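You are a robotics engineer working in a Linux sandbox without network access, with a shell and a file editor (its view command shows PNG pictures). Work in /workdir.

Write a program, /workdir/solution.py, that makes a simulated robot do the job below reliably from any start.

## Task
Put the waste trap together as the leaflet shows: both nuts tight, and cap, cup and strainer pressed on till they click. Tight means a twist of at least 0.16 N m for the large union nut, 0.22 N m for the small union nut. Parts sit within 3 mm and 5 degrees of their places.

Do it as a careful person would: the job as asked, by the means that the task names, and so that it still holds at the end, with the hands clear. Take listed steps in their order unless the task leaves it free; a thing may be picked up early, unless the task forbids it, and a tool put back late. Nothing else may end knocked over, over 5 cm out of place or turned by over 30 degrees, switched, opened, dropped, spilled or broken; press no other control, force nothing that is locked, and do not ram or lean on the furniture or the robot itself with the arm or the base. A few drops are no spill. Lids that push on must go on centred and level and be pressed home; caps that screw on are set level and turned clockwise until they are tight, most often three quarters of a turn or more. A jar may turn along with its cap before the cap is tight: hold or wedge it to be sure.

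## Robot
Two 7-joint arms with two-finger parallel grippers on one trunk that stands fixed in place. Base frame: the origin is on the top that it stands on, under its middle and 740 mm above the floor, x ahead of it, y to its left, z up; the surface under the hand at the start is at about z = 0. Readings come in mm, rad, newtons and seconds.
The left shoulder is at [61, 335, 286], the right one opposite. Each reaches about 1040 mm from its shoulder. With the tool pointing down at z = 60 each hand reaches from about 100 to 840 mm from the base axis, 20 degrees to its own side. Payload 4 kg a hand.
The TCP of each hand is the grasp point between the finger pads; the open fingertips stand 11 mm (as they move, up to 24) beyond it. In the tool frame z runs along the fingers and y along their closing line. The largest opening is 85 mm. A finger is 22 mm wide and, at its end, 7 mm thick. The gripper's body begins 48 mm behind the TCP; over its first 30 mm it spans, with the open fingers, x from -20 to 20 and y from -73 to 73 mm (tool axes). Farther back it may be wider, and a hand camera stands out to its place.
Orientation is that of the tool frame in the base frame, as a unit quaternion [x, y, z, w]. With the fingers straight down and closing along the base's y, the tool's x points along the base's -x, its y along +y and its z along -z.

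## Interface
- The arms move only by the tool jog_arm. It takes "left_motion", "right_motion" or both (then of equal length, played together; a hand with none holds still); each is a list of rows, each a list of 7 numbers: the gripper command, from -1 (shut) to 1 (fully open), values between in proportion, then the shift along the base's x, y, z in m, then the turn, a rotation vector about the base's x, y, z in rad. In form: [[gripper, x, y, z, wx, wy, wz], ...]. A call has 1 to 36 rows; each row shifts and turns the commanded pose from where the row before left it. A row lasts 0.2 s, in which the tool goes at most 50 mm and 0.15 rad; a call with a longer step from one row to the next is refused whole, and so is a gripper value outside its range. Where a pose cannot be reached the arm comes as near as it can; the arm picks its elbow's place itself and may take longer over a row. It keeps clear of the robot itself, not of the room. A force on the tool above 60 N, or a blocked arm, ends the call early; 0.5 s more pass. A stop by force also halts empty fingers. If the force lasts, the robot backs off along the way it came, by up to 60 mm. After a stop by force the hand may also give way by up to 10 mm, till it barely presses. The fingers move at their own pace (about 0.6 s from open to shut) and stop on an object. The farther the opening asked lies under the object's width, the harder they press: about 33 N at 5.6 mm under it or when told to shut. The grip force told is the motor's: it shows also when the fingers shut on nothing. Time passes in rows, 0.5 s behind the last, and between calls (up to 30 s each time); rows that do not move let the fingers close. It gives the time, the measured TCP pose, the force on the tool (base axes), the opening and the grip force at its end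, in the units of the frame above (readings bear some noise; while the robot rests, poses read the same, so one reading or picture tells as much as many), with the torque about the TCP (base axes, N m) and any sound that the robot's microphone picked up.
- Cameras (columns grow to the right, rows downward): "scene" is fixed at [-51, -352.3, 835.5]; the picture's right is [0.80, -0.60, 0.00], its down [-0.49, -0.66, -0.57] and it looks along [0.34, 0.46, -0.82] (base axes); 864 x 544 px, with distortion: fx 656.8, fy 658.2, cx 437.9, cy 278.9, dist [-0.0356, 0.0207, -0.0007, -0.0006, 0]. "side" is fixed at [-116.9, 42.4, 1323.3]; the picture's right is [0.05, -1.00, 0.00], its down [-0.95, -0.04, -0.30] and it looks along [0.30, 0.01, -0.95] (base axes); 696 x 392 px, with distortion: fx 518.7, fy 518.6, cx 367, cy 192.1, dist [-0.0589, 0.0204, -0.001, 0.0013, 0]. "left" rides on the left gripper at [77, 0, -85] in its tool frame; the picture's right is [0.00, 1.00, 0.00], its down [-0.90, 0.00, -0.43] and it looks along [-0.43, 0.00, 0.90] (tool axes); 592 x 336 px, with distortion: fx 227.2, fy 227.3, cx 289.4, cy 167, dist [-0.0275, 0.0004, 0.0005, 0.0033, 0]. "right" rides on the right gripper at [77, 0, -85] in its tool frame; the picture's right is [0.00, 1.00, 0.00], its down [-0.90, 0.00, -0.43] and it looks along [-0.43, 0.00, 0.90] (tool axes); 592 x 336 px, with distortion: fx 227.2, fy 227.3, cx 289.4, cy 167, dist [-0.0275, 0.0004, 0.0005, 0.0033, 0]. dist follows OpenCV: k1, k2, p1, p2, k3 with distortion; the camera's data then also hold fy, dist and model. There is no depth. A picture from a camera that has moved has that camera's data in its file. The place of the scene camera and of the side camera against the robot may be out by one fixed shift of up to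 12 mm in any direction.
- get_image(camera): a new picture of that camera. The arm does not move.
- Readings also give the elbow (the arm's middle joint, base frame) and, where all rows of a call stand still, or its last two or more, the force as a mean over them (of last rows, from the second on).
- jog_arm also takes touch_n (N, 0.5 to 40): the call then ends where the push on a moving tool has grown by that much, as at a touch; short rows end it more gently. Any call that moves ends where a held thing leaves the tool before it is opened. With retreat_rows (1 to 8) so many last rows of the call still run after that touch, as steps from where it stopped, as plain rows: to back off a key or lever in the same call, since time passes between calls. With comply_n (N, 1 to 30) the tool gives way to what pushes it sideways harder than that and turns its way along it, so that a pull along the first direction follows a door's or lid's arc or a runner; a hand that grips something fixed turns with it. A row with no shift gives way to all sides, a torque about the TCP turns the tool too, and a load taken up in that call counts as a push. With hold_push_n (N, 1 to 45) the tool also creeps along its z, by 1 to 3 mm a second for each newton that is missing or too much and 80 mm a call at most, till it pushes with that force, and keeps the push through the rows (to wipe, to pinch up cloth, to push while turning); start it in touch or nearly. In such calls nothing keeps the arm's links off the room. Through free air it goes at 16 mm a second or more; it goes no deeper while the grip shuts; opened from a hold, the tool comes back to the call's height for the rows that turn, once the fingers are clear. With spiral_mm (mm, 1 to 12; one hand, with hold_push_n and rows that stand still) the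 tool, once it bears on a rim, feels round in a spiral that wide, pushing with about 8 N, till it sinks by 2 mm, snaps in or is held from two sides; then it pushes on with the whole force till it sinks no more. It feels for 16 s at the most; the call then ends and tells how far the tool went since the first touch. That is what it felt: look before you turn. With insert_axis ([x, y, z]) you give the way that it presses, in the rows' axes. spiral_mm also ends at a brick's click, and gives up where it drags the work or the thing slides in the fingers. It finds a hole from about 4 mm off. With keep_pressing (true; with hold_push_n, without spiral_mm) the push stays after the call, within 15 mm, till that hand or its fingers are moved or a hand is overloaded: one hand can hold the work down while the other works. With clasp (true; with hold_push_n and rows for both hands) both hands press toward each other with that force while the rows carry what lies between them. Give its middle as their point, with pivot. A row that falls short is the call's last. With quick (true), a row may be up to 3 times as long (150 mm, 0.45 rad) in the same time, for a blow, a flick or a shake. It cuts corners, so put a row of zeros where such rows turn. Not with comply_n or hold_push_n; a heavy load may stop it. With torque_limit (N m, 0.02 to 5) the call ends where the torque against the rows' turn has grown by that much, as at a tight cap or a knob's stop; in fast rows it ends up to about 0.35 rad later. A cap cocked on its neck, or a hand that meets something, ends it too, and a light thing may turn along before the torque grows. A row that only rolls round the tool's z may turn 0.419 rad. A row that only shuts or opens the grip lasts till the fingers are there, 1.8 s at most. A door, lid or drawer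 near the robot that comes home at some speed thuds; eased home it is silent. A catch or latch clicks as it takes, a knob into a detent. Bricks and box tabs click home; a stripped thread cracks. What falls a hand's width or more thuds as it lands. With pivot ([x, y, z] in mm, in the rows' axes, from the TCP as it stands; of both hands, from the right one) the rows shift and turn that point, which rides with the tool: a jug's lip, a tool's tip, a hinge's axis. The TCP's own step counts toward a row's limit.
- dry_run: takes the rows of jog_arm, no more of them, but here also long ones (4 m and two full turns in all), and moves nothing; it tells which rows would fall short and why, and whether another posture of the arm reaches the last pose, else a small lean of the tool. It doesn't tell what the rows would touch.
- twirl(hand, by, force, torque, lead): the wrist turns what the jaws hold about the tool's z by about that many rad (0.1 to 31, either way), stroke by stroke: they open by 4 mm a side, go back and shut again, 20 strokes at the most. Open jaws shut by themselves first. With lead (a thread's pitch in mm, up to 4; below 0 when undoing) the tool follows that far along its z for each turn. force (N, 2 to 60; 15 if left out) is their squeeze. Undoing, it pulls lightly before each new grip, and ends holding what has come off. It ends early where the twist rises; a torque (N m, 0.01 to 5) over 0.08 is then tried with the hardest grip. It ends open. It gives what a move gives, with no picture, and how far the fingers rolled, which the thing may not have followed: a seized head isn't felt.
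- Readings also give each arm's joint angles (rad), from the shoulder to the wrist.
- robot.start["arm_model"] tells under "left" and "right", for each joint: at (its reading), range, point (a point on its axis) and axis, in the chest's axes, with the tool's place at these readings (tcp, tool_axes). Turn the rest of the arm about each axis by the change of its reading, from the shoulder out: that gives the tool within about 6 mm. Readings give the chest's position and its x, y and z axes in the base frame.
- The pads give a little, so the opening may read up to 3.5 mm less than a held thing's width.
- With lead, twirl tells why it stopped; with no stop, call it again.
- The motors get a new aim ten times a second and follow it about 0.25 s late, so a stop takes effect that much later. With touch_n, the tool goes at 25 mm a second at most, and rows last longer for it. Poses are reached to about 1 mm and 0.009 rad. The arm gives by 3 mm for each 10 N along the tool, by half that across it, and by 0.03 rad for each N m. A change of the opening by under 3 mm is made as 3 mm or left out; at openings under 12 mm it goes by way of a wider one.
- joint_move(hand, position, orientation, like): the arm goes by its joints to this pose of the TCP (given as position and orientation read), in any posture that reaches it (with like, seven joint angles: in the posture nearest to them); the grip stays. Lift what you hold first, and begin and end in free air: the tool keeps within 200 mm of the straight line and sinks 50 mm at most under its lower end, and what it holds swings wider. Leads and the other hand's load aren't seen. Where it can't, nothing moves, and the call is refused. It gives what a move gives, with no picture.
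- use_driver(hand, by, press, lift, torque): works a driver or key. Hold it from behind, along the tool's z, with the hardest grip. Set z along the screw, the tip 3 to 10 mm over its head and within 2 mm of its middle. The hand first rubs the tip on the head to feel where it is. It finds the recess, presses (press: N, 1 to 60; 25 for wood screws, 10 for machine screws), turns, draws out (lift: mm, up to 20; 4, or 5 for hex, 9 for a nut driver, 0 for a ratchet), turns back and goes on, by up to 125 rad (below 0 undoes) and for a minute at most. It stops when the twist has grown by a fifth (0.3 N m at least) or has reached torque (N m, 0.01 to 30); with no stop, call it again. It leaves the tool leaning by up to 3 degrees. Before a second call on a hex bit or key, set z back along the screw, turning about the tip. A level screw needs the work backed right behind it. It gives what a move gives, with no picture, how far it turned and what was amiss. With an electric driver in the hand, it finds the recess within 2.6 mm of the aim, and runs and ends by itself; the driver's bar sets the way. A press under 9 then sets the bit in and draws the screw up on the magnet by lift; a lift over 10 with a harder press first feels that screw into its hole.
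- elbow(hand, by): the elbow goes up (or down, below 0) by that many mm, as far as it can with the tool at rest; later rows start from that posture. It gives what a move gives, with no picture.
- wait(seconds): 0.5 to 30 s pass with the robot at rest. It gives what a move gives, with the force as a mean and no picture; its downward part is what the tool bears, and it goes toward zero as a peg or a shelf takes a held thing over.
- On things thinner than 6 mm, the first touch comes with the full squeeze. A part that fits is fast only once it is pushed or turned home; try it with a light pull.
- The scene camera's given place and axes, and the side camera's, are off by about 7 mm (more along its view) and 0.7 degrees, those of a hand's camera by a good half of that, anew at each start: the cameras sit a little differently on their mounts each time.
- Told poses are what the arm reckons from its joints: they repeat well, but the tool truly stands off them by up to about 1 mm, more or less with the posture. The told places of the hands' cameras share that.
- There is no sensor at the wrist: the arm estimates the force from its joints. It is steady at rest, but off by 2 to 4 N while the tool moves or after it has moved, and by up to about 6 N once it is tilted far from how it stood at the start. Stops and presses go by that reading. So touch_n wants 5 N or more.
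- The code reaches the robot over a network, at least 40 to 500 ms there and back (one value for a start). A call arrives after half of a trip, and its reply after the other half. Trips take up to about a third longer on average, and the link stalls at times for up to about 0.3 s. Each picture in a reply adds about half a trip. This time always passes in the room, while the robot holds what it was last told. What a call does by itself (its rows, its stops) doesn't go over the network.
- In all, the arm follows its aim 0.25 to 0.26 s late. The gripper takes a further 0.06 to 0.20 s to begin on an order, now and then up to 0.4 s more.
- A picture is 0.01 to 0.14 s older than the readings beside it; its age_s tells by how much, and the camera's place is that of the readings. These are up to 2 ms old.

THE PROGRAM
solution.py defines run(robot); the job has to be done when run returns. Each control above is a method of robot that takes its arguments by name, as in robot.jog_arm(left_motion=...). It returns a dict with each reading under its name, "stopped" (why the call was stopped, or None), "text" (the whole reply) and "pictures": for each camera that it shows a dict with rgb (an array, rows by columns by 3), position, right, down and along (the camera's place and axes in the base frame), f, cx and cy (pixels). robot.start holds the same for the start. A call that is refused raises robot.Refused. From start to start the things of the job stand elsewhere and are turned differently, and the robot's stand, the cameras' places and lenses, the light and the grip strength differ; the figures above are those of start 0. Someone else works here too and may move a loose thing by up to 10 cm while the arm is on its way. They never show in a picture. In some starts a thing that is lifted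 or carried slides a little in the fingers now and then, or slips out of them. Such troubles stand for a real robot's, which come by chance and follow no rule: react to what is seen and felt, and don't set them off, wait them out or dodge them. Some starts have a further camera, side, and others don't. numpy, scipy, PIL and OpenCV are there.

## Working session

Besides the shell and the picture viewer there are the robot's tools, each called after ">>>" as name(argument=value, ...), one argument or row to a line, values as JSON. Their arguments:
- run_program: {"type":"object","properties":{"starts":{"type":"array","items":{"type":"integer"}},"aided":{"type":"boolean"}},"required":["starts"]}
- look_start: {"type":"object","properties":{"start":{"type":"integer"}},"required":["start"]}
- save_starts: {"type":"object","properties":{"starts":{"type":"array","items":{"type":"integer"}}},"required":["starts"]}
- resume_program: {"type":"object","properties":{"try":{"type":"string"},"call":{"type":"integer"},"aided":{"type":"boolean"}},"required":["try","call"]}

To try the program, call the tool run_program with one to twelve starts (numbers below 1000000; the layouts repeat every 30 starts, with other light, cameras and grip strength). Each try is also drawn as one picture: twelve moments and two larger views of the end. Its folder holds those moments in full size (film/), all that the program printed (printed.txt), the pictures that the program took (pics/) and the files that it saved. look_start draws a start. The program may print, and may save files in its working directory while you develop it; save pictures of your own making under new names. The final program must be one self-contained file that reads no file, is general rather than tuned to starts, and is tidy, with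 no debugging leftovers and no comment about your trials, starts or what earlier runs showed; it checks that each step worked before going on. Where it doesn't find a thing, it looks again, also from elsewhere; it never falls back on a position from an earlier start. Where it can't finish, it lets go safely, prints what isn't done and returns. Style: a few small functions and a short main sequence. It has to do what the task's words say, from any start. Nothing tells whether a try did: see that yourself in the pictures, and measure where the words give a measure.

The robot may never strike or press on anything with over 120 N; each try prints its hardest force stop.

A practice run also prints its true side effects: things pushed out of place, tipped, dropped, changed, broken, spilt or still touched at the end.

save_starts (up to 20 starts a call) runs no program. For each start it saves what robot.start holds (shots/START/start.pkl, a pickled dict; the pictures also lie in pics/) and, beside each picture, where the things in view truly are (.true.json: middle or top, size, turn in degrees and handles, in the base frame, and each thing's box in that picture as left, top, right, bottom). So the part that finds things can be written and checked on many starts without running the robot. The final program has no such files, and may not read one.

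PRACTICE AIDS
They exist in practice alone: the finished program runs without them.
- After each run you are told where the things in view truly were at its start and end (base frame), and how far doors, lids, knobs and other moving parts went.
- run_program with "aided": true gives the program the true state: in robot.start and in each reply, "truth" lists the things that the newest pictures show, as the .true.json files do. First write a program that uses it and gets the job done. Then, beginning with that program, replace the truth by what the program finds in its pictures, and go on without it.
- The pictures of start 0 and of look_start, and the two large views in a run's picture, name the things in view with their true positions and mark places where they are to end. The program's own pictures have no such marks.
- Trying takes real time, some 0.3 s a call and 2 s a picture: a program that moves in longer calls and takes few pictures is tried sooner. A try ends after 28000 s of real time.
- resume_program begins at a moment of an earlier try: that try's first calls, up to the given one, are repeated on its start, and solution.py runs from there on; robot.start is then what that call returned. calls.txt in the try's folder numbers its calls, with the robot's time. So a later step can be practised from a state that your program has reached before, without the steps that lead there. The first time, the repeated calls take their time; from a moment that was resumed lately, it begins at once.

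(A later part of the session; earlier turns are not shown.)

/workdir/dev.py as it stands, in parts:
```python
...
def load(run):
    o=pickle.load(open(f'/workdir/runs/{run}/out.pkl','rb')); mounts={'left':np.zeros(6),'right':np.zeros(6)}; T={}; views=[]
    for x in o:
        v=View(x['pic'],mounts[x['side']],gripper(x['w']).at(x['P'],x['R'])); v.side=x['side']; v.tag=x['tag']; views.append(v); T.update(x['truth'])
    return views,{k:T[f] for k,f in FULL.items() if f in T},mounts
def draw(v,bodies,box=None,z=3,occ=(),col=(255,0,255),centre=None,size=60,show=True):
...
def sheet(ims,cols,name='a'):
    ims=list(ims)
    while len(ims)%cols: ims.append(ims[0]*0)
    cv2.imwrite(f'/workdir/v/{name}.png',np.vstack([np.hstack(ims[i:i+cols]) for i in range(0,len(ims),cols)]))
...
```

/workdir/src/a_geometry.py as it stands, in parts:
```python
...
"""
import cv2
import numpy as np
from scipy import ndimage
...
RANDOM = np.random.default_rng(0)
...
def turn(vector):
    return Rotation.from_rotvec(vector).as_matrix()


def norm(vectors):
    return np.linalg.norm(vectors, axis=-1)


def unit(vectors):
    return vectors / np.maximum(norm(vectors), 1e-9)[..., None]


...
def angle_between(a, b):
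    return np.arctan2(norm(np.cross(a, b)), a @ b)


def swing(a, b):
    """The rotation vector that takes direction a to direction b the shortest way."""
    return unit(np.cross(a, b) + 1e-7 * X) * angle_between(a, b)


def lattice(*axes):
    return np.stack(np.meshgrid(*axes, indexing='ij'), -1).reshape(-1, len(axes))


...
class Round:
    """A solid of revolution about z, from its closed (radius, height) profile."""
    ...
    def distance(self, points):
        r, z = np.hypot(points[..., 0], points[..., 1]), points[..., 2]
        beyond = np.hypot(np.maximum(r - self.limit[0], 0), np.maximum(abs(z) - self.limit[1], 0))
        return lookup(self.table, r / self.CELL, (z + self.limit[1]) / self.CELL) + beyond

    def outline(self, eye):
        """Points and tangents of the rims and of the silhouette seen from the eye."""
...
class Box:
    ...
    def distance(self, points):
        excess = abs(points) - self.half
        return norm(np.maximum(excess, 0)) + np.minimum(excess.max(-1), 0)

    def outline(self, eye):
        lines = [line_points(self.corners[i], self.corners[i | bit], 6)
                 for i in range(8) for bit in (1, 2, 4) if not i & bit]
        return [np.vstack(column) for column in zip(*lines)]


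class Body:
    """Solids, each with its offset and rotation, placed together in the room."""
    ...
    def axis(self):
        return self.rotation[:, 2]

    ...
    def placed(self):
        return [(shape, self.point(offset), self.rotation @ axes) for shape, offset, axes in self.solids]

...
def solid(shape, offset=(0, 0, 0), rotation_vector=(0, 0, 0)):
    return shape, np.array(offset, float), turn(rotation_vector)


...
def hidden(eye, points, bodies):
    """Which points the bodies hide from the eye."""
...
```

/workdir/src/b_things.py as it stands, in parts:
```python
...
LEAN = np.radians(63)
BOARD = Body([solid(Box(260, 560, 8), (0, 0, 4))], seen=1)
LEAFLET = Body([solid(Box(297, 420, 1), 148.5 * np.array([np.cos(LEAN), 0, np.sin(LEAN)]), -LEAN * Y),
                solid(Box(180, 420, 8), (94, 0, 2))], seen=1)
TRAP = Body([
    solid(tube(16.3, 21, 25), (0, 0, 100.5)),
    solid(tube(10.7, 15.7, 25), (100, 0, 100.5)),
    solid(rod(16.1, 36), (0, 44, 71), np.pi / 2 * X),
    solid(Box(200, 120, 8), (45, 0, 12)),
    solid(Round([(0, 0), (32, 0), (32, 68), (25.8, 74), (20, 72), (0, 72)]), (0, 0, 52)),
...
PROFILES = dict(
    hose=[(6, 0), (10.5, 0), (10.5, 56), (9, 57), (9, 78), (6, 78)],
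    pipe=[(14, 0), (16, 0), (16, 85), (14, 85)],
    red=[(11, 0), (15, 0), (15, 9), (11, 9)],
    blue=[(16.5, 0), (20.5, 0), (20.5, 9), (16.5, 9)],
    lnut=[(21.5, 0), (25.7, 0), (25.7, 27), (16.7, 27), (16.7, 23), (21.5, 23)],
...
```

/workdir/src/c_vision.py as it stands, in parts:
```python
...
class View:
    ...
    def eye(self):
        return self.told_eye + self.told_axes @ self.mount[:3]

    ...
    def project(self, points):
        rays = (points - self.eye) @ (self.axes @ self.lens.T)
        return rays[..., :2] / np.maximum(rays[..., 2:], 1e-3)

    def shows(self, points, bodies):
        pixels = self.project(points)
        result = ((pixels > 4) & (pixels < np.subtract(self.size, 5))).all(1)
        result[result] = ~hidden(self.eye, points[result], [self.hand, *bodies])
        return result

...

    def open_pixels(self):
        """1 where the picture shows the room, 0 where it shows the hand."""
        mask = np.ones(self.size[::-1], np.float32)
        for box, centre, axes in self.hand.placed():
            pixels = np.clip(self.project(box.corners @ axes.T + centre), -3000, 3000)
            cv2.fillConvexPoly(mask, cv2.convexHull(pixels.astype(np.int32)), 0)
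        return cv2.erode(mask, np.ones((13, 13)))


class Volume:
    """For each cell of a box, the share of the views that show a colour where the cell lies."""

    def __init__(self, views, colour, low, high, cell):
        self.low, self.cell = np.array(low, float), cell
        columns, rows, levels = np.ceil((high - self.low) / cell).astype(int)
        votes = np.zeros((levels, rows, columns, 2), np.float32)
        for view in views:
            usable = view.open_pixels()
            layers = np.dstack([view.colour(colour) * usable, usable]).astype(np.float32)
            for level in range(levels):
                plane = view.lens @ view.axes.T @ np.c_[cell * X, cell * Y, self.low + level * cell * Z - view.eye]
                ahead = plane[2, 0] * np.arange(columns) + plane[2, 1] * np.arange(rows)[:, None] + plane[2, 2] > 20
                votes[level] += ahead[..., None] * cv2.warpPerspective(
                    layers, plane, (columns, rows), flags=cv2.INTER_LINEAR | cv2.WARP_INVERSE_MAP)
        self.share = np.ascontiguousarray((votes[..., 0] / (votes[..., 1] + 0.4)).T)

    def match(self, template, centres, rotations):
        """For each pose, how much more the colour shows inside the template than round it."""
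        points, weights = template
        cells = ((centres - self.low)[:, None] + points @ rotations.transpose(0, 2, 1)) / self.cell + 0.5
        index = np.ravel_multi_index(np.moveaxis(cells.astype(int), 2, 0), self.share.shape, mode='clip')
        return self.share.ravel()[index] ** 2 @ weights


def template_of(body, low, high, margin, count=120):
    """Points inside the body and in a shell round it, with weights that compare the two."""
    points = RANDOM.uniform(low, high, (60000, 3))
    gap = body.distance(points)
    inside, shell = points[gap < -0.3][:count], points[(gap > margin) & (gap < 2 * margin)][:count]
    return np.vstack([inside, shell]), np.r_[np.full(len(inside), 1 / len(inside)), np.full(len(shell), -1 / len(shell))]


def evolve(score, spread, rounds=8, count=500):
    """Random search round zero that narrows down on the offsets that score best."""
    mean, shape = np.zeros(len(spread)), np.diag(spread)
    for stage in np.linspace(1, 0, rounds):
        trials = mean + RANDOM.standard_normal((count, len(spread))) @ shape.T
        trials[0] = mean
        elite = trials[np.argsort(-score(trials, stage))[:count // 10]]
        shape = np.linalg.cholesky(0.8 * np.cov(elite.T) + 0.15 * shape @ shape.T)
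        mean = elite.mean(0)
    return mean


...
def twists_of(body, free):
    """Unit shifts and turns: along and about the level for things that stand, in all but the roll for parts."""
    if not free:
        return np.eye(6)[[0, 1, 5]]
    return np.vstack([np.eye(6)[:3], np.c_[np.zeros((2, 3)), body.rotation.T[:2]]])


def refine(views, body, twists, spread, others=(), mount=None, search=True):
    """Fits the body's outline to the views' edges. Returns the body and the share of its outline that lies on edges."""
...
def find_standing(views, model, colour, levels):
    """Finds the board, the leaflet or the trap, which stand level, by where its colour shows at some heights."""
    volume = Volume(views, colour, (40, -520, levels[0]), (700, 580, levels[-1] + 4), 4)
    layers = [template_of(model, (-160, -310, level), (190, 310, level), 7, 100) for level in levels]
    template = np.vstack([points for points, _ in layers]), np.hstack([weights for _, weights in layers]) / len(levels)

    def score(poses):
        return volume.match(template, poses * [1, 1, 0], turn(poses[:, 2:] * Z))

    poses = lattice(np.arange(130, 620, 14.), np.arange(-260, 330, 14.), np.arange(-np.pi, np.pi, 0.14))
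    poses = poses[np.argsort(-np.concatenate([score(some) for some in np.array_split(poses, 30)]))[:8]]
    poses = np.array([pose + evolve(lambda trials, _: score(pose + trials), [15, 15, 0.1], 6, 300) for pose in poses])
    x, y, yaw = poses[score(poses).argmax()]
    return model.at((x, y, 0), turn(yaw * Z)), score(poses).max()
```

View /workdir/v/a.png

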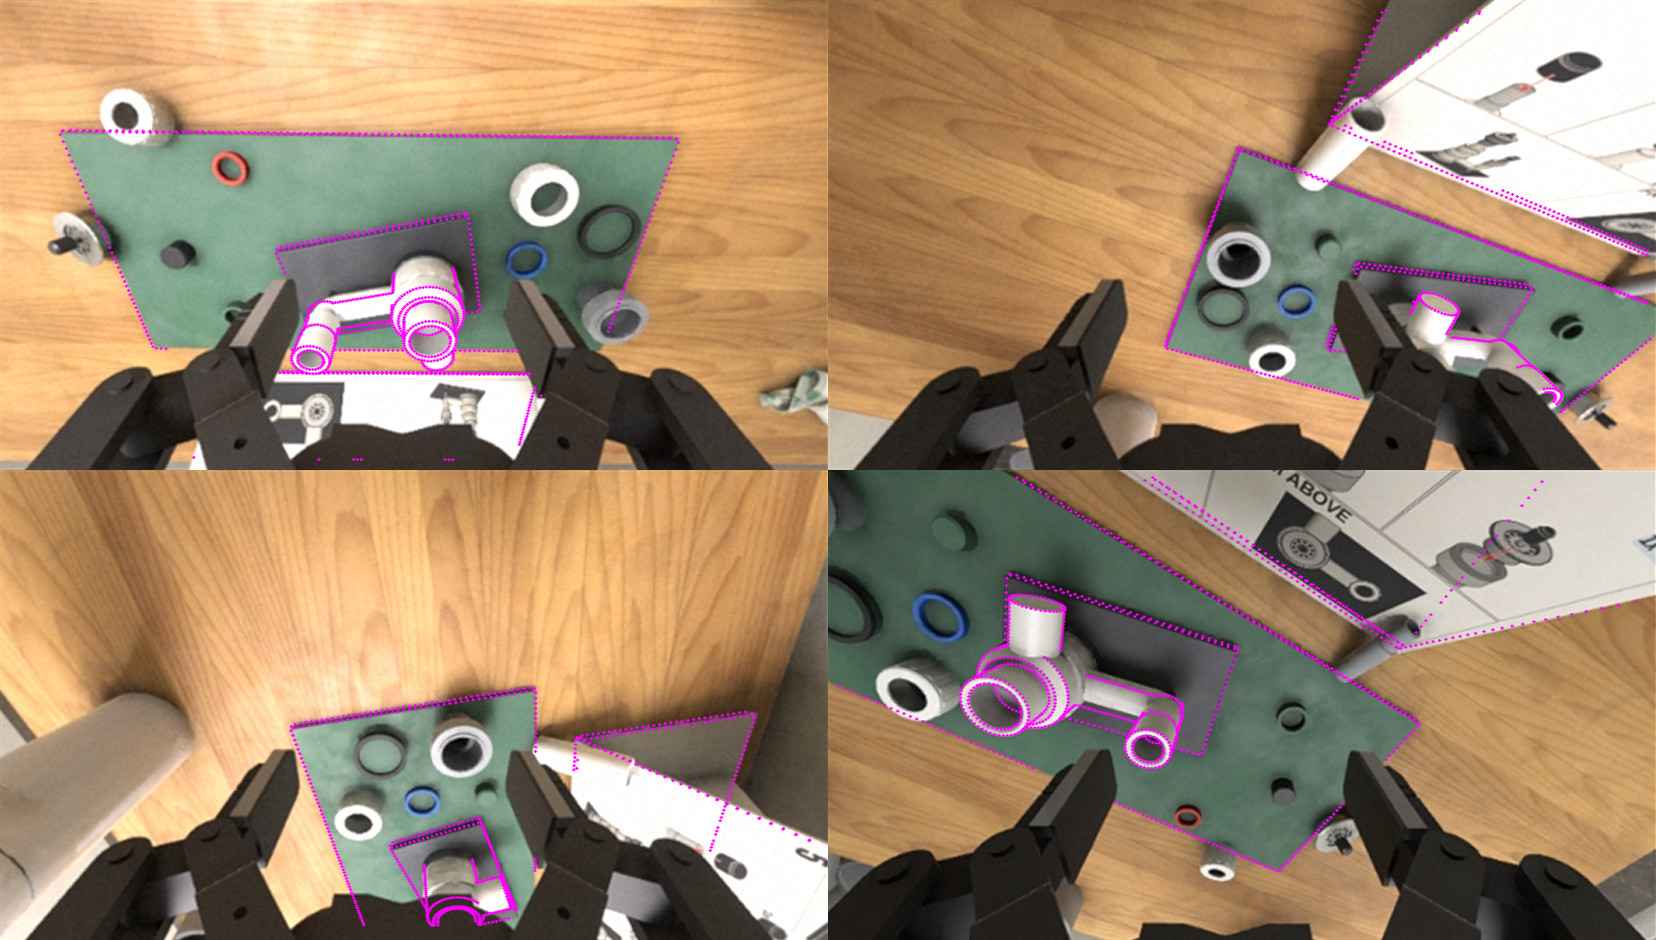

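```bash
cd /workdir; python3 - <<'EOF'
s=open('src/b_things.py').read()
s=s.replace("solid(Box(297, 420, 1), 148.5 * np.array([np.cos(LEAN), 0, np.sin(LEAN)]), -LEAN * Y)","solid(Box(297, 420, 4), (69, 0, 133), -LEAN * Y)").replace("(94, 0, 2))","(96, 0, 0))")
s+='''
COLOURS = dict(red='red', blue='blue')


class Part:
    def __init__(self, name):
        self.name, self.colour = name, COLOURS.get(name, 'neutral')
        self.shape = Round(PROFILES[name])
        self.model = Body([solid(self.shape)])

    def at(self, centre, axis):
        return self.model.at(centre, turn(swing(Z, axis)))

    def depth(self, axes):
        """How far the lowest point lies under the centre."""
        upright = np.asarray(axes)[..., 2:]
        return (self.shape.profile[:, 0] * np.sqrt(np.maximum(1 - upright ** 2, 0)) - self.shape.profile[:, 1] * upright).max(-1)


PARTS = {name: Part(name) for name in PROFILES}
'''
open('src/b_things.py','w').write(s)
s=open('src/a_geometry.py').read()
s=s.replace('''    return np.arctan2(norm(np.cross(a, b)), a @ b)''','''    return np.arctan2(norm(np.cross(a, b)), (a * b).sum(-1))''').replace("* angle_between(a, b)","* angle_between(a, b)[..., None]")
open('src/a_geometry.py','w').write(s)
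s=open('src/c_vision.py').read()
a=s.index("    def open_pixels"); b=s.index("class Volume")
s=s[:a]+'''    def clear_of(self, bodies):
        """1 where the picture shows neither the hand nor these bodies, else 0."""
        mask = np.ones(self.size[::-1], np.float32)
        for body in (self.hand, *bodies):
            for shape, centre, axes in body.placed():
                points = shape.outline((self.eye - centre) @ axes)[0] @ axes.T + centre
                pixels = self.project(points[(points - self.eye) @ self.axes[:, 2] > 10])
                if len(pixels):
                    cv2.fillConvexPoly(mask, cv2.convexHull(pixels.astype(np.int32)), 0)
        return cv2.erode(mask, np.ones((7, 7)))


'''+s[b:]
s=s.replace("def __init__(self, views, colour, low, high, cell):","def __init__(self, views, colour, low, high, cell, known=()):").replace("usable = view.open_pixels()","usable = view.clear_of(known)")
s=s.replace("(votes[..., 0] / (votes[..., 1] + 0.4)).T","((votes[..., 0] + 0.25) / (votes[..., 1] + 0.5)).T")
s+='''

def seeds_in(volume, part, count=14):
    """Places on the table where the volume holds a lump of about the part's size."""
    size = part.shape.radius / volume.cell
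    mass = ndimage.gaussian_filter((volume.share[:, :, 4:] > 0.8).sum(2, dtype=np.float32), 0.7 * size)
    peaks = np.argwhere((mass == ndimage.maximum_filter(mass, int(1.5 * size))) & (mass > 0.15))
    return volume.low[:2] + volume.cell * peaks[np.argsort(-mass[tuple(peaks.T)])[:count]]


def guesses_in(volume, part):
    """Poses of the part that suit the volume, as (score, body), best first."""
    reach = part.shape.reach + 8
    template = template_of(part.model, [-reach] * 3, [reach] * 3, 2.5)

    def poses(values):
        axes = unit(values[:, 3:])
        return values[:, :3] + part.depth(axes)[:, None] * Z, axes

    def score(values):
        centres, axes = poses(values)
        aloft = np.maximum(abs(values[:, 2] - 8) - 9, 0)
        return volume.match(template, centres, turn(swing(Z, axes))) - 0.03 * aloft

    found = []
    for seed in seeds_in(volume, part):
        trials = np.c_[seed + RANDOM.normal(0, 3 + 0.2 * reach, (3000, 2)), RANDOM.uniform(0, 16, 3000),
                       unit(RANDOM.normal(size=(3000, 3)))]
        trials[:400, 3:] = Z
        for _ in range(2):
            best = trials[score(trials).argmax()]
            trials = trials[abs(trials[:, 3:] @ best[3:]) < 0.8]
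            best = best + evolve(lambda steps, _: score(best + steps), [4, 4, 4, 0.2, 0.2, 0.2], 6, 200)
            centres, axes = poses(best[None])
            found.append((score(best[None])[0], part.at(centres[0], axes[0])))
    return sorted(found, key=lambda guess: -guess[0])


def best_views(views, body, others, count):
    """The views that show most of the body."""
    probes = body.centre + 12 * np.vstack([np.eye(3), -np.eye(3)])
    worth = [view.shows(probes, others).sum() / norm(view.eye - body.centre) for view in views]
    return [views[i] for i in np.argsort(worth)[::-1][:count] if worth[i] > 0]
'''
open('src/c_vision.py','w').write(s)
EOF
cat >> dev.py <<'EOF'
def scene(run):
    views,T,m=load(run); S=pickle.load(open('/workdir/scene.pkl','rb'))[run]
    for k in m: m[k][:]=S[0][k]
    return views,T,[B.at(*x) for B,x in zip((TRAP,BOARD,LEAFLET),S[1:])]
tiltof=lambda b: round(float(np.degrees(angle_between(b.axis,Z))))
EOF
python3 t3.py 023_start8 023_start12 023_start17 023_start11 | grep leaf
cat > t4.py <<'EOF'
from dev import *
for run in sys.argv[1:]:
    views,T,(tr,bo,le)=scene(run); t=time.time()
    vol={c:Volume(views,c,(100,-480,-8),(600,520,104),2,[tr,le] if c=='neutral' else []) for c in ('neutral','red','blue')}; print('vol',time.time()-t)
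    ims=[]
    for n,p in PARTS.items():
        t=time.time(); G=guesses_in(vol[p.colour],p); print(n,T[n]['centre'],T[n]['tilt'],len(G),round(time.time()-t,1))
        R=[]
        for s,b in G[:3]:
            vs=best_views(views,b,[tr,le],7)
            for bb in (b,p.at(b.centre,-b.axis)):
                r,q=refine(vs,bb,twists_of(bb,True),[2,2,2,.12,.12],[tr,le,bo]); R.append((q,r))
            print('     ',round(s,2),b.centre.round(),tiltof(b),'->',*[f'{q:.2f} {r.centre.round(1)} {tiltof(r)};' for q,r in R[-2:]])
        q,r=max(R,key=lambda x:x[0]); vs=best_views(views,r,[tr,le],2)
        ims+=[draw(v,[r],centre=r.centre,size=45,z=3,occ=[tr,le,bo]) for v in vs]
    print(time.time()-t)
sheet(ims,5)
EOF
python3 t4.py 023_start11
```

```text
leaflet [514.43  60.87   0.  ] 0.78 [518.19  58.1    0.  ] 1.12 0.42 [611.0, 60.0, 133.0] -89.0 [420.0, 193.0, 265.0] 6.8
leaflet [468.73 -71.19   0.  ] 0.77 [468.51 -68.43   0.  ] -0.87 0.45 [564.0, -69.0, 133.0] -91.0 [420.0, 193.0, 265.0] 7.5
leaflet [520.63 -68.61   0.  ] 0.78 [519.3  -73.59   0.  ] -0.44 0.38 [615.0, -75.0, 133.0] -91.0 [420.0, 193.0, 265.0] 6.9
leaflet [517.5   30.35   0.  ] 0.72 [520.84  29.53   0.  ] -0.02 0.5 [615.0, 30.0, 133.0] -90.0 [420.0, 193.0, 265.0] 7.3
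vol 8.397082805633545
hose [507.0, -145.0, 31.0] 52 28 0.9
      0.41 [ 333. -162.   37.] 38 -> 0.13 [ 333.  -163.1   38.7] 39; 0.17 [ 333.1 -165.7   34.4] 141;
      0.41 [ 503. -145.   32.] 51 -> 0.50 [ 507.  -145.4   32.2] 52; 0.44 [ 507.2 -145.5   31.8] 125;
      0.4 [ 501. -146.   30.] 57 -> 0.50 [ 507.  -145.4   32.2] 52; 0.44 [ 507.2 -145.5   31.7] 124;
pipe [507.0, 239.0, 40.0] 47 28 0.8
      0.25 [503. 246.  32.] 113 -> 0.32 [507.5 246.4  32.6] 120; 0.32 [507.5 246.4  32.5] 60;
      0.2 [394. 293.  57.] 142 -> 0.23 [390.2 292.   59.9] 159; 0.23 [390.2 292.2  59.8] 21;
      0.19 [270. 194.  37.] 58 -> 0.22 [272.3 192.8  33. ] 49; 0.18 [271.7 196.6  32.9] 126;
red [245.0, -100.0, 13.0] 0 2 0.1
      0.59 [ 244. -100.   14.] 2 -> 0.79 [ 244.  -100.8   13. ] 1; 0.79 [ 244.  -100.8   13. ] 179;
      0.58 [ 244. -100.   14.] 172 -> 0.78 [ 243.9 -100.8   13. ] 179; 0.79 [ 243.9 -100.8   13. ] 1;
blue [340.0, 190.0, 13.0] 0 2 0.1
      0.64 [339. 190.  13.] 3 -> 0.63 [339.  189.7  13.5] 1; 0.63 [339.  189.7  13.5] 179;
      0.47 [338. 190.  17.] 17 -> 0.65 [339.  189.6  13.6] 1; 0.65 [339.  189.6  13.6] 179;
lnut [265.0, 190.0, 22.0] 0 28 0.8
      0.29 [265. 187.  27.] 43 -> 0.27 [264.1 190.7  24.9] 40; 0.28 [264.2 187.3  31.1] 138;
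      0.29 [264. 189.  27.] 6 -> 0.48 [264.  189.6  22.2] 2; 0.26 [263.3 188.4  25.3] 169;
      0.26 [ 200. -167.   18.] 12 -> 0.29 [ 200. -172.   18.] 16; 0.37 [ 201.9 -166.5   18.2] 163;
snut [202.0, -166.0, 18.0] 15 28 0.8
      0.34 [ 208. -169.   27.] 114 -> 0.26 [ 207.8 -167.1   22.8] 112; 0.26 [ 210.6 -165.4   20.3] 69;
      0.34 [ 206. -166.   24.] 164 -> 0.28 [ 203.8 -165.7   20.8] 173; 0.31 [ 203.1 -165.9   18.9] 8;
      0.33 [486. 237.  24.] 119 -> 0.19 [486.  232.9  23.2] 121; 0.23 [486.6 237.3  28. ] 66;
cap [335.0, -173.0, 17.0] 0 28 0.8
      0.55 [ 335. -173.   22.] 50 -> 0.45 [ 335.2 -172.4   18.7] 18; 0.31 [ 335.2 -172.5   18.7] 161;
      0.53 [ 335. -173.   21.] 48 -> 0.46 [ 334.6 -173.1   17.6] 14; 0.25 [ 334.7 -175.2   23.2] 126;
      0.44 [ 485. -145.   17.] 61 -> 0.27 [ 485.  -144.7   18.3] 67; 0.37 [ 483.9 -144.2   20.1] 117;
cup [389.0, 279.0, 32.0] 0 28 0.8
      0.42 [269. 185.  35.] 152 -> 0.25 [264.8 187.7  28.8] 159; 0.17 [269.2 184.6  39.2] 26;
      0.37 [262. 184.  36.] 158 -> 0.26 [263.3 187.2  27.1] 153; 0.20 [258.  184.1  36.8] 27;
      0.36 [393. 266.  37.] 48 -> 0.27 [392.2 270.4  32.7] 39; 0.21 [390.1 269.1  38.7] 137;
gasket [305.0, 265.0, 19.0] 0 28 0.8
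      0.38 [265. 187.  25.] 31 -> 0.33 [263.4 188.9  22. ] 29; 0.34 [263.4 188.8  22. ] 151;
      0.36 [266. 187.  26.] 140 -> 0.34 [263.3 188.9  21.9] 151; 0.34 [263.3 188.9  21.8] 29;
      0.35 [ 316. -262.   24.] 165 -> 0.37 [ 315.7 -263.6   22.3] 159; 0.37 [ 315.7 -263.6   22.2] 21;
strainer [316.0, -264.0, 23.0] 18 28 0.8
      0.37 [ 491. -143.   31.] 122 -> 0.20 [ 493.2 -141.3   30.9] 119; 0.25 [ 491.9 -141.8   30.3] 61;
      0.35 [477. 247.  33.] 90 -> 0.14 [479.3 246.5  30.6] 80; 0.18 [481.1 245.9  31.2] 77;
      0.35 [476. 242.  32.] 50 -> 0.15 [479.2 242.3  35.7] 46; 0.16 [477.6 238.4  32.4] 125;
2.0030298233032227
```

View /workdir/v/a.png

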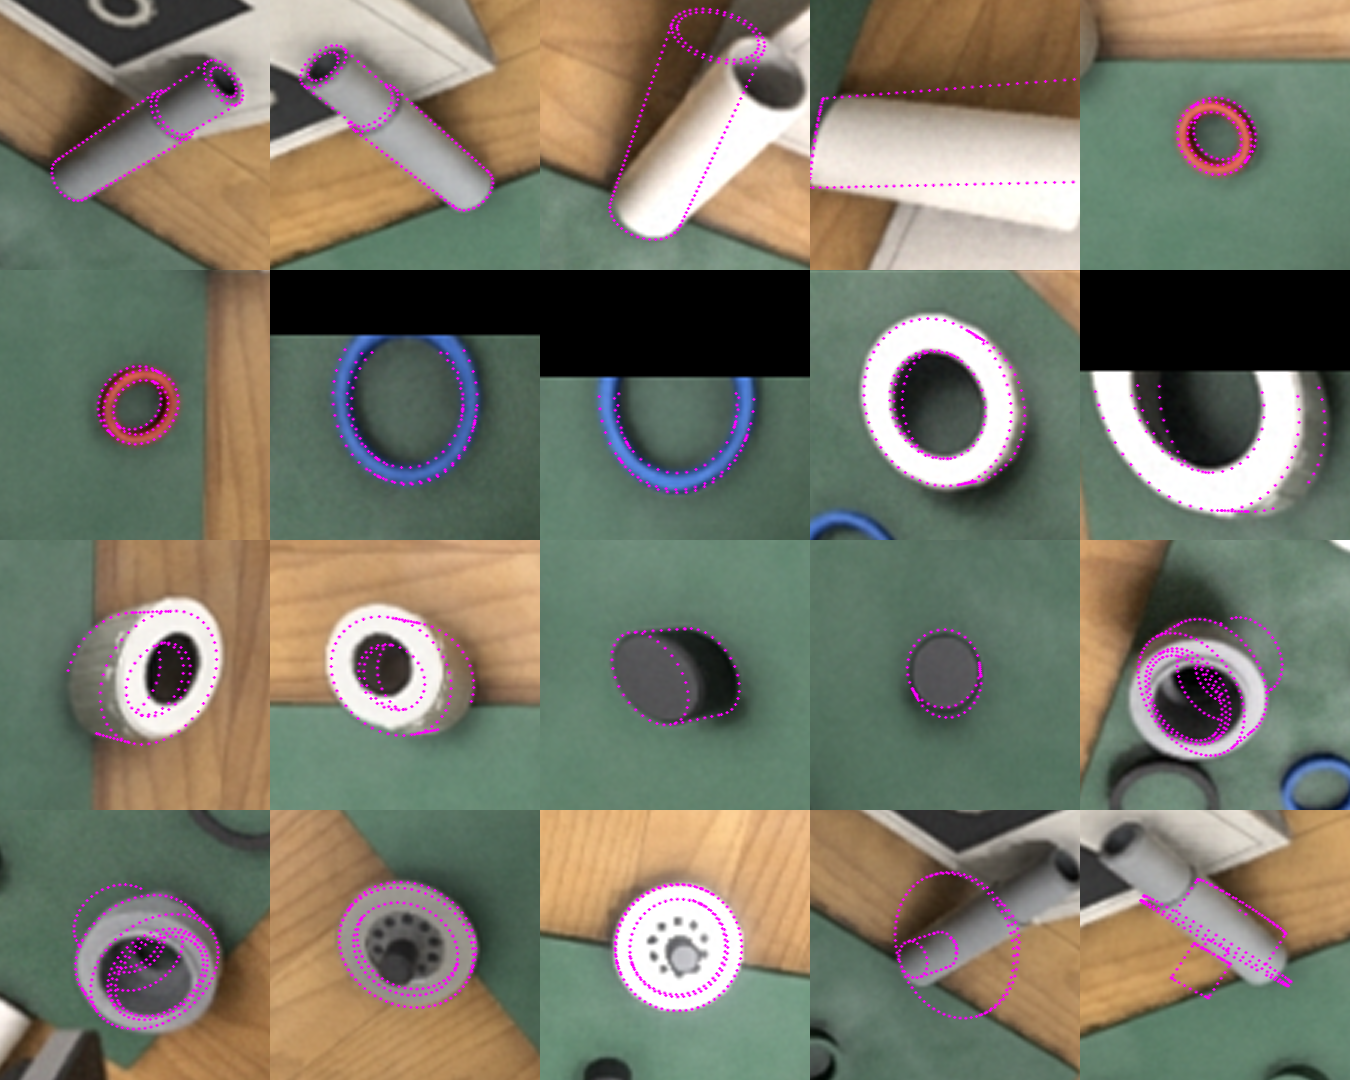

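```bash
cd /workdir; python3 - <<'EOF'
s=open('src/b_things.py').read()
s=s.replace('''        self.model = Body([solid(self.shape)])
''','''        self.model = Body([solid(self.shape)])
        self.looks = np.array([self.look(slant) for slant in np.linspace(0.02, np.pi - 0.02, 25)], np.float32)

    def look(self, slant):
        """Points and tangents of the outline that shows from that angle to the axis."""
        eye = 250 * np.array([np.sin(slant), 0, np.cos(slant)])
        points, tangents = self.model.outline(eye)
        length = np.cumsum(norm(np.cross(tangents, unit(eye))) * ~hidden(eye, points, [self.model]))
        chosen = np.searchsorted(length, (np.arange(60) + 0.5) / 60 * length[-1])
        return np.vstack([points[chosen], points[chosen] + 0.5 * tangents[chosen]])
''')
open('src/b_things.py','w').write(s)
s=open('src/a_geometry.py').read()
s=s.replace("import cv2\n","from functools import cached_property\n\nimport cv2\n")
open('src/a_geometry.py','w').write(s)
s=open('src/c_vision.py').read()
s=s.replace('''    def clear_of(self''','''    @cached_property
    def grain(self):
        """Thin edges as complex numbers: the size tells how clear, the phase is twice the direction."""
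        gradient = (cv2.Sobel(self.smooth, -1, 1, 0) + 1j * cv2.Sobel(self.smooth, -1, 0, 1)) / 8
        power = (abs(gradient) ** 2).sum(2)
        crest = (power / (cv2.dilate(power, np.ones((3, 3))) + 1e-3)) ** 2
        return ndimage.gaussian_filter((gradient ** 2).sum(2) / (power + 7 ** 2) * crest * self.clear_of([]), 1.2) * 2

    def fit(self, part, centres, axes):
        """For many poses at once, how well the part's outline runs along the picture's edges."""
        sight = unit(self.eye - centres)
        across = unit(np.cross(axes, sight) + 1e-6)
        frames = np.stack([np.cross(across, axes), across, axes], 1)
        camera = self.axes @ self.lens.T
        looks = part.looks[np.rint(angle_between(axes, sight) / np.pi * (len(part.looks) - 1)).astype(int)]
        rays = looks @ (frames @ camera).astype(np.float32) + (((centres - self.eye) @ camera).astype(np.float32))[:, None]
        pixels, onward = np.split((rays[..., 0] + 1j * rays[..., 1]) / np.maximum(rays[..., 2], 1), 2, axis=1)
        along = (onward - pixels) ** 2
        index = np.ravel_multi_index(((pixels.imag + 0.5).astype(int), (pixels.real + 0.5).astype(int)), self.grain.shape, mode='clip')
        return -((self.grain.ravel()[index] * along.conj()).real / (abs(along) + 1e-6)).mean(1)

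    def clear_of(self''')
a=s.index("def guesses_in"); b=s.index("def best_views")
s=s[:a]+'''def guesses_at(seed, part, views, volume):
    """Poses of the part near a place on the table that suit the views, as (score, body)."""
    def poses(values):
        axes = unit(values[:, 3:])
        return values[:, :3] + part.depth(axes)[:, None] * Z, axes

    def score(values):
        centres, axes = poses(values)
        aloft = np.maximum(abs(values[:, 2] - 8) - 9, 0)
        edges = np.mean([view.fit(part, centres, axes) for view in views], 0)
        return edges + 0.5 * volume.match(part.template, centres, turn(swing(Z, axes))) - 0.03 * aloft

    trials = np.c_[seed + RANDOM.normal(0, 2 + 0.15 * part.shape.reach, (2400, 2)),
                   RANDOM.choice([0, 0, 8, 8, 8, 16], 2400), unit(RANDOM.normal(size=(2400, 3)))]
    trials[:400, 3:] = Z + RANDOM.normal(0, 0.15, (400, 3))
    trials, found = trials[np.argsort(-score(trials))], []
    for _ in range(3):
        best = trials[0] + evolve(lambda steps, _: score(trials[0] + steps), [4, 4, 3, 0.2, 0.2, 0.2], 7, 150)
        trials = trials[trials[:, 3:] @ unit(best[3:]) < 0.85]
        centres, axes = poses(best[None])
        found.append((score(best[None])[0], part.at(centres[0], axes[0])))
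    return found


'''+s[b:]
s=s.replace('''def best_views(views, body, others, count):
    """The views that show most of the body."""
    probes = body.centre + 12 * np.vstack([np.eye(3), -np.eye(3)])
    worth = [view.shows(probes, others).sum() / norm(view.eye - body.centre) for view in views]''','''def best_views(views, place, others, count):
    """The views that show the surroundings of a place best."""
    probes = place + lattice([-20, 20], [-20, 20], [5, 25])
    worth = [view.shows(probes, others).mean() ** 3 / norm(view.eye - place) for view in views]''')
# template moves to geometry side of Part
a=s.index("def template_of"); b=s.index("def evolve"); tpl=s[a:b]; s=s[:a]+s[b:]
open('src/c_vision.py','w').write(s)
g=open('src/a_geometry.py').read()
g+='''

def template_of(body, outer, low, high, margin, count):
    """Points inside the body and in a shell round its outer form, with weights that compare the two."""
    points = RANDOM.uniform(low, high, (40000, 3))
    gap = outer.distance(points)
    inside, shell = points[body.distance(points) < -0.3][:count], points[(gap > margin) & (gap < 2 * margin)][:count]
    return np.vstack([inside, shell]), np.r_[np.full(len(inside), 1 / len(inside)), np.full(len(shell), -1 / len(shell))]
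'''
open('src/a_geometry.py','w').write(g)
s=open('src/c_vision.py').read().replace("template_of(model, (-160","template_of(model, model, (-160"); open('src/c_vision.py','w').write(s)
s=open('src/b_things.py').read()
s=s.replace('''        self.looks =''','''        outer = cv2.convexHull(np.float32(PROFILES[name] + [(0, z) for _, z in PROFILES[name]]))[:, 0]
        extent = np.full(3, self.shape.reach + 8)
        self.template = template_of(self.model, Round(outer), -extent, extent, 4, 80)
        self.looks =''')
open('src/b_things.py','w').write(s)
EOF
cat > t4.py <<'EOF'
from dev import *
ims=[]; keep={}
for run in sys.argv[1:]:
    views,T,(tr,bo,le)=scene(run); t=time.time()
    vol={c:Volume(views,c,(100,-480,-8),(600,520,104),2.5,[tr,le] if c=='neutral' else []) for c in ('neutral','red','blue')}; print('vol',time.time()-t)
    for n,p in PARTS.items():
        t=time.time(); G=[]
        for sd in seeds_in(vol[p.colour],p):
            vs=best_views(views,np.r_[sd,15],[tr,le],6)
            if len(vs)>=2: G+=[(s,b,vs) for s,b in guesses_at(sd,p,vs,vol[p.colour])]
        G.sort(key=lambda g:-g[0])
        print(n,T[n]['centre'],T[n]['tilt'],len(G),round(time.time()-t,1))
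        R=[]
        for s,b,vs in G[:3]:
            for bb in (b,p.at(b.centre,-b.axis)):
                r,q=refine(vs,bb,twists_of(bb,True),[2,2,2,.12,.12],[tr,le,bo]); R.append((q,r))
            if len(sys.argv)==2: print('     ',round(s,2),b.centre.round(),tiltof(b),'->',*[f'{q:.2f} {r.centre.round(1)} {tiltof(r)};' for q,r in R[-2:]])
        q,r=max(R,key=lambda x:x[0]); vs=best_views(views,r.centre,[tr,le],2)
        far=[g for g in G if norm(g[1].centre-r.centre)>30][:1]
        print('    best',round(q,2),r.centre.round(1),tiltof(r),'score',round(G[0][0],2),'elsewhere',[(round(g[0],2),g[1].centre.round()) for g in far], 'BAD' if norm(r.centre-T[n]['centre'])>4 else '')
        keep[run,n]=(r.centre,r.rotation)
        ims+=[draw(v,[r],centre=r.centre,size=45,z=3,occ=[tr,le,bo]) for v in vs]
pickle.dump(keep,open('parts.pkl','wb'))
sheet(ims[:20],5)
EOF
python3 t4.py 023_start11
```

```text
vol 6.053013324737549
hose [507.0, -145.0, 31.0] 52 42 2.6
      0.58 [ 506. -146.   32.] 53 -> 0.51 [ 507.2 -145.5   32.6] 51; 0.44 [ 507.2 -145.5   32. ] 124;
      0.56 [ 506. -146.   33.] 54 -> 0.51 [ 507.1 -145.5   32.6] 51; 0.44 [ 507.2 -145.5   32. ] 124;
      0.49 [ 507. -146.   33.] 124 -> 0.44 [ 507.3 -145.5   32. ] 124; 0.51 [ 507.1 -145.5   32.5] 52;
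    best 0.51 [ 507.2 -145.5   32.6] 51 score 0.58 elsewhere [(np.float64(0.46), array([500., 235.,  42.]))] 
pipe [507.0, 239.0, 40.0] 47 42 2.1
      0.83 [506. 240.  41.] 48 -> 0.67 [506.3 239.3  41. ] 47; 0.67 [506.3 239.3  41. ] 133;
      0.76 [506. 239.  41.] 132 -> 0.67 [506.3 239.3  41. ] 133; 0.68 [506.3 239.3  41. ] 47;
      0.47 [506. 245.  34.] 116 -> 0.39 [507.1 243.4  35.9] 125; 0.37 [507.5 244.6  34.6] 57;
    best 0.68 [506.3 239.3  41. ] 47 score 0.83 elsewhere [(np.float64(0.42), array([ 506., -156.,   39.]))] 
red [245.0, -100.0, 13.0] 0 3 0.2
      1.02 [ 244. -100.   14.] 1 -> 0.80 [ 244.  -100.8   13. ] 1; 0.79 [ 244.  -100.8   13. ] 179;
      1.02 [ 244. -100.   14.] 1 -> 0.80 [ 244.  -100.8   13.1] 1; 0.79 [ 244.  -100.8   13. ] 179;
      1.01 [ 244. -101.   14.] 176 -> 0.80 [ 244.  -100.8   13. ] 179; 0.80 [ 244.  -100.8   13. ] 1;
    best 0.8 [ 244.  -100.8   13.1] 1 score 1.02 elsewhere [] 
blue [340.0, 190.0, 13.0] 0 3 0.2
      1.01 [339. 190.  14.] 177 -> 0.64 [339.  189.5  13.7] 179; 0.64 [339.  189.5  13.7] 1;
      1.01 [339. 190.  14.] 2 -> 0.64 [339.  189.5  13.7] 1; 0.64 [338.9 189.5  13.6] 179;
      0.96 [339. 190.  13.] 6 -> 0.64 [339.  189.5  13.6] 1; 0.64 [339.  189.5  13.7] 179;
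    best 0.64 [339.  189.5  13.7] 1 score 1.01 elsewhere [] 
lnut [265.0, 190.0, 22.0] 0 42 2.1
      0.85 [264. 190.  22.] 1 -> 0.49 [263.6 189.6  22.4] 3; 0.26 [262.2 186.4  25.8] 166;
      0.85 [264. 190.  22.] 1 -> 0.49 [263.7 189.6  22.4] 2; 0.26 [262.3 186.4  25.9] 166;
      0.85 [264. 190.  22.] 1 -> 0.49 [263.7 189.6  22.4] 2; 0.26 [262.3 186.4  25.7] 165;
    best 0.49 [263.6 189.6  22.4] 3 score 0.85 elsewhere [(np.float64(0.55), array([490., 234.,  33.]))] 
snut [202.0, -166.0, 18.0] 15 42 2.2
      0.74 [ 202. -167.   20.] 15 -> 0.51 [ 201.2 -166.9   18.8] 13; 0.37 [ 201.2 -166.7   18.8] 168;
      0.74 [ 202. -167.   19.] 14 -> 0.51 [ 201.2 -166.8   18.7] 13; 0.38 [ 201.2 -166.7   18.8] 168;
      0.74 [ 201. -167.   19.] 14 -> 0.51 [ 201.2 -166.8   18.7] 13; 0.37 [ 201.4 -166.6   18.9] 168;
    best 0.51 [ 201.2 -166.8   18.7] 13 score 0.74 elsewhere [(np.float64(0.58), array([486., 237.,  27.]))] 
cap [335.0, -173.0, 17.0] 0 42 2.1
      0.87 [ 335. -173.   18.] 3 -> 0.57 [ 334.7 -173.1   17.8] 4; 0.36 [ 334.7 -173.1   17.9] 177;
      0.87 [ 335. -173.   18.] 4 -> 0.56 [ 334.6 -173.1   17.7] 4; 0.36 [ 334.6 -173.1   17.9] 177;
      0.86 [ 335. -173.   18.] 4 -> 0.57 [ 334.6 -173.1   17.7] 4; 0.36 [ 334.7 -173.    18. ] 177;
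    best 0.57 [ 334.6 -173.1   17.7] 4 score 0.87 elsewhere [(np.float64(0.56), array([ 487., -147.,   14.]))] 
cup [389.0, 279.0, 32.0] 0 39 1.9
      0.76 [388. 279.  33.] 2 -> 0.47 [388.2 278.9  32.2] 0; 0.26 [387.1 279.2  31.4] 176;
      0.76 [388. 279.  33.] 2 -> 0.47 [388.2 278.9  32.3] 0; 0.26 [387.  279.3  31.3] 176;
      0.75 [388. 279.  32.] 2 -> 0.47 [388.2 278.9  32.3] 0; 0.26 [387.2 279.3  31.4] 176;
    best 0.47 [388.2 278.9  32.3] 0 score 0.76 elsewhere [(np.float64(0.66), array([264., 188.,  30.]))] 
gasket [305.0, 265.0, 19.0] 0 39 1.9
      0.66 [264. 187.  25.] 160 -> 0.33 [263.6 188.1  23.3] 154; 0.33 [263.6 188.4  22.9] 27;
      0.66 [263. 187.  25.] 158 -> 0.32 [263.5 187.7  23.9] 154; 0.32 [263.5 187.7  23.9] 26;
      0.65 [264. 188.  25.] 19 -> 0.32 [263.5 187.7  24. ] 25; 0.32 [263.5 187.7  23.9] 154;
    best 0.33 [263.6 188.4  22.9] 27 score 0.66 elsewhere [(np.float64(0.56), array([ 316., -264.,   23.]))] BAD
strainer [316.0, -264.0, 23.0] 18 39 1.8
      0.79 [ 315. -264.   24.] 19 -> 0.59 [ 315.6 -264.3   24.6] 19; 0.36 [ 315.4 -262.9   20.7] 161;
      0.79 [ 316. -264.   24.] 19 -> 0.59 [ 315.6 -264.3   24.6] 19; 0.36 [ 315.4 -262.9   20.7] 161;
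      0.78 [ 315. -264.   24.] 19 -> 0.59 [ 315.6 -264.3   24.6] 19; 0.36 [ 315.4 -262.9   20.7] 161;
    best 0.59 [ 315.6 -264.3   24.6] 19 score 0.79 elsewhere [(np.float64(0.59), array([263., 187.,  28.]))] 
```

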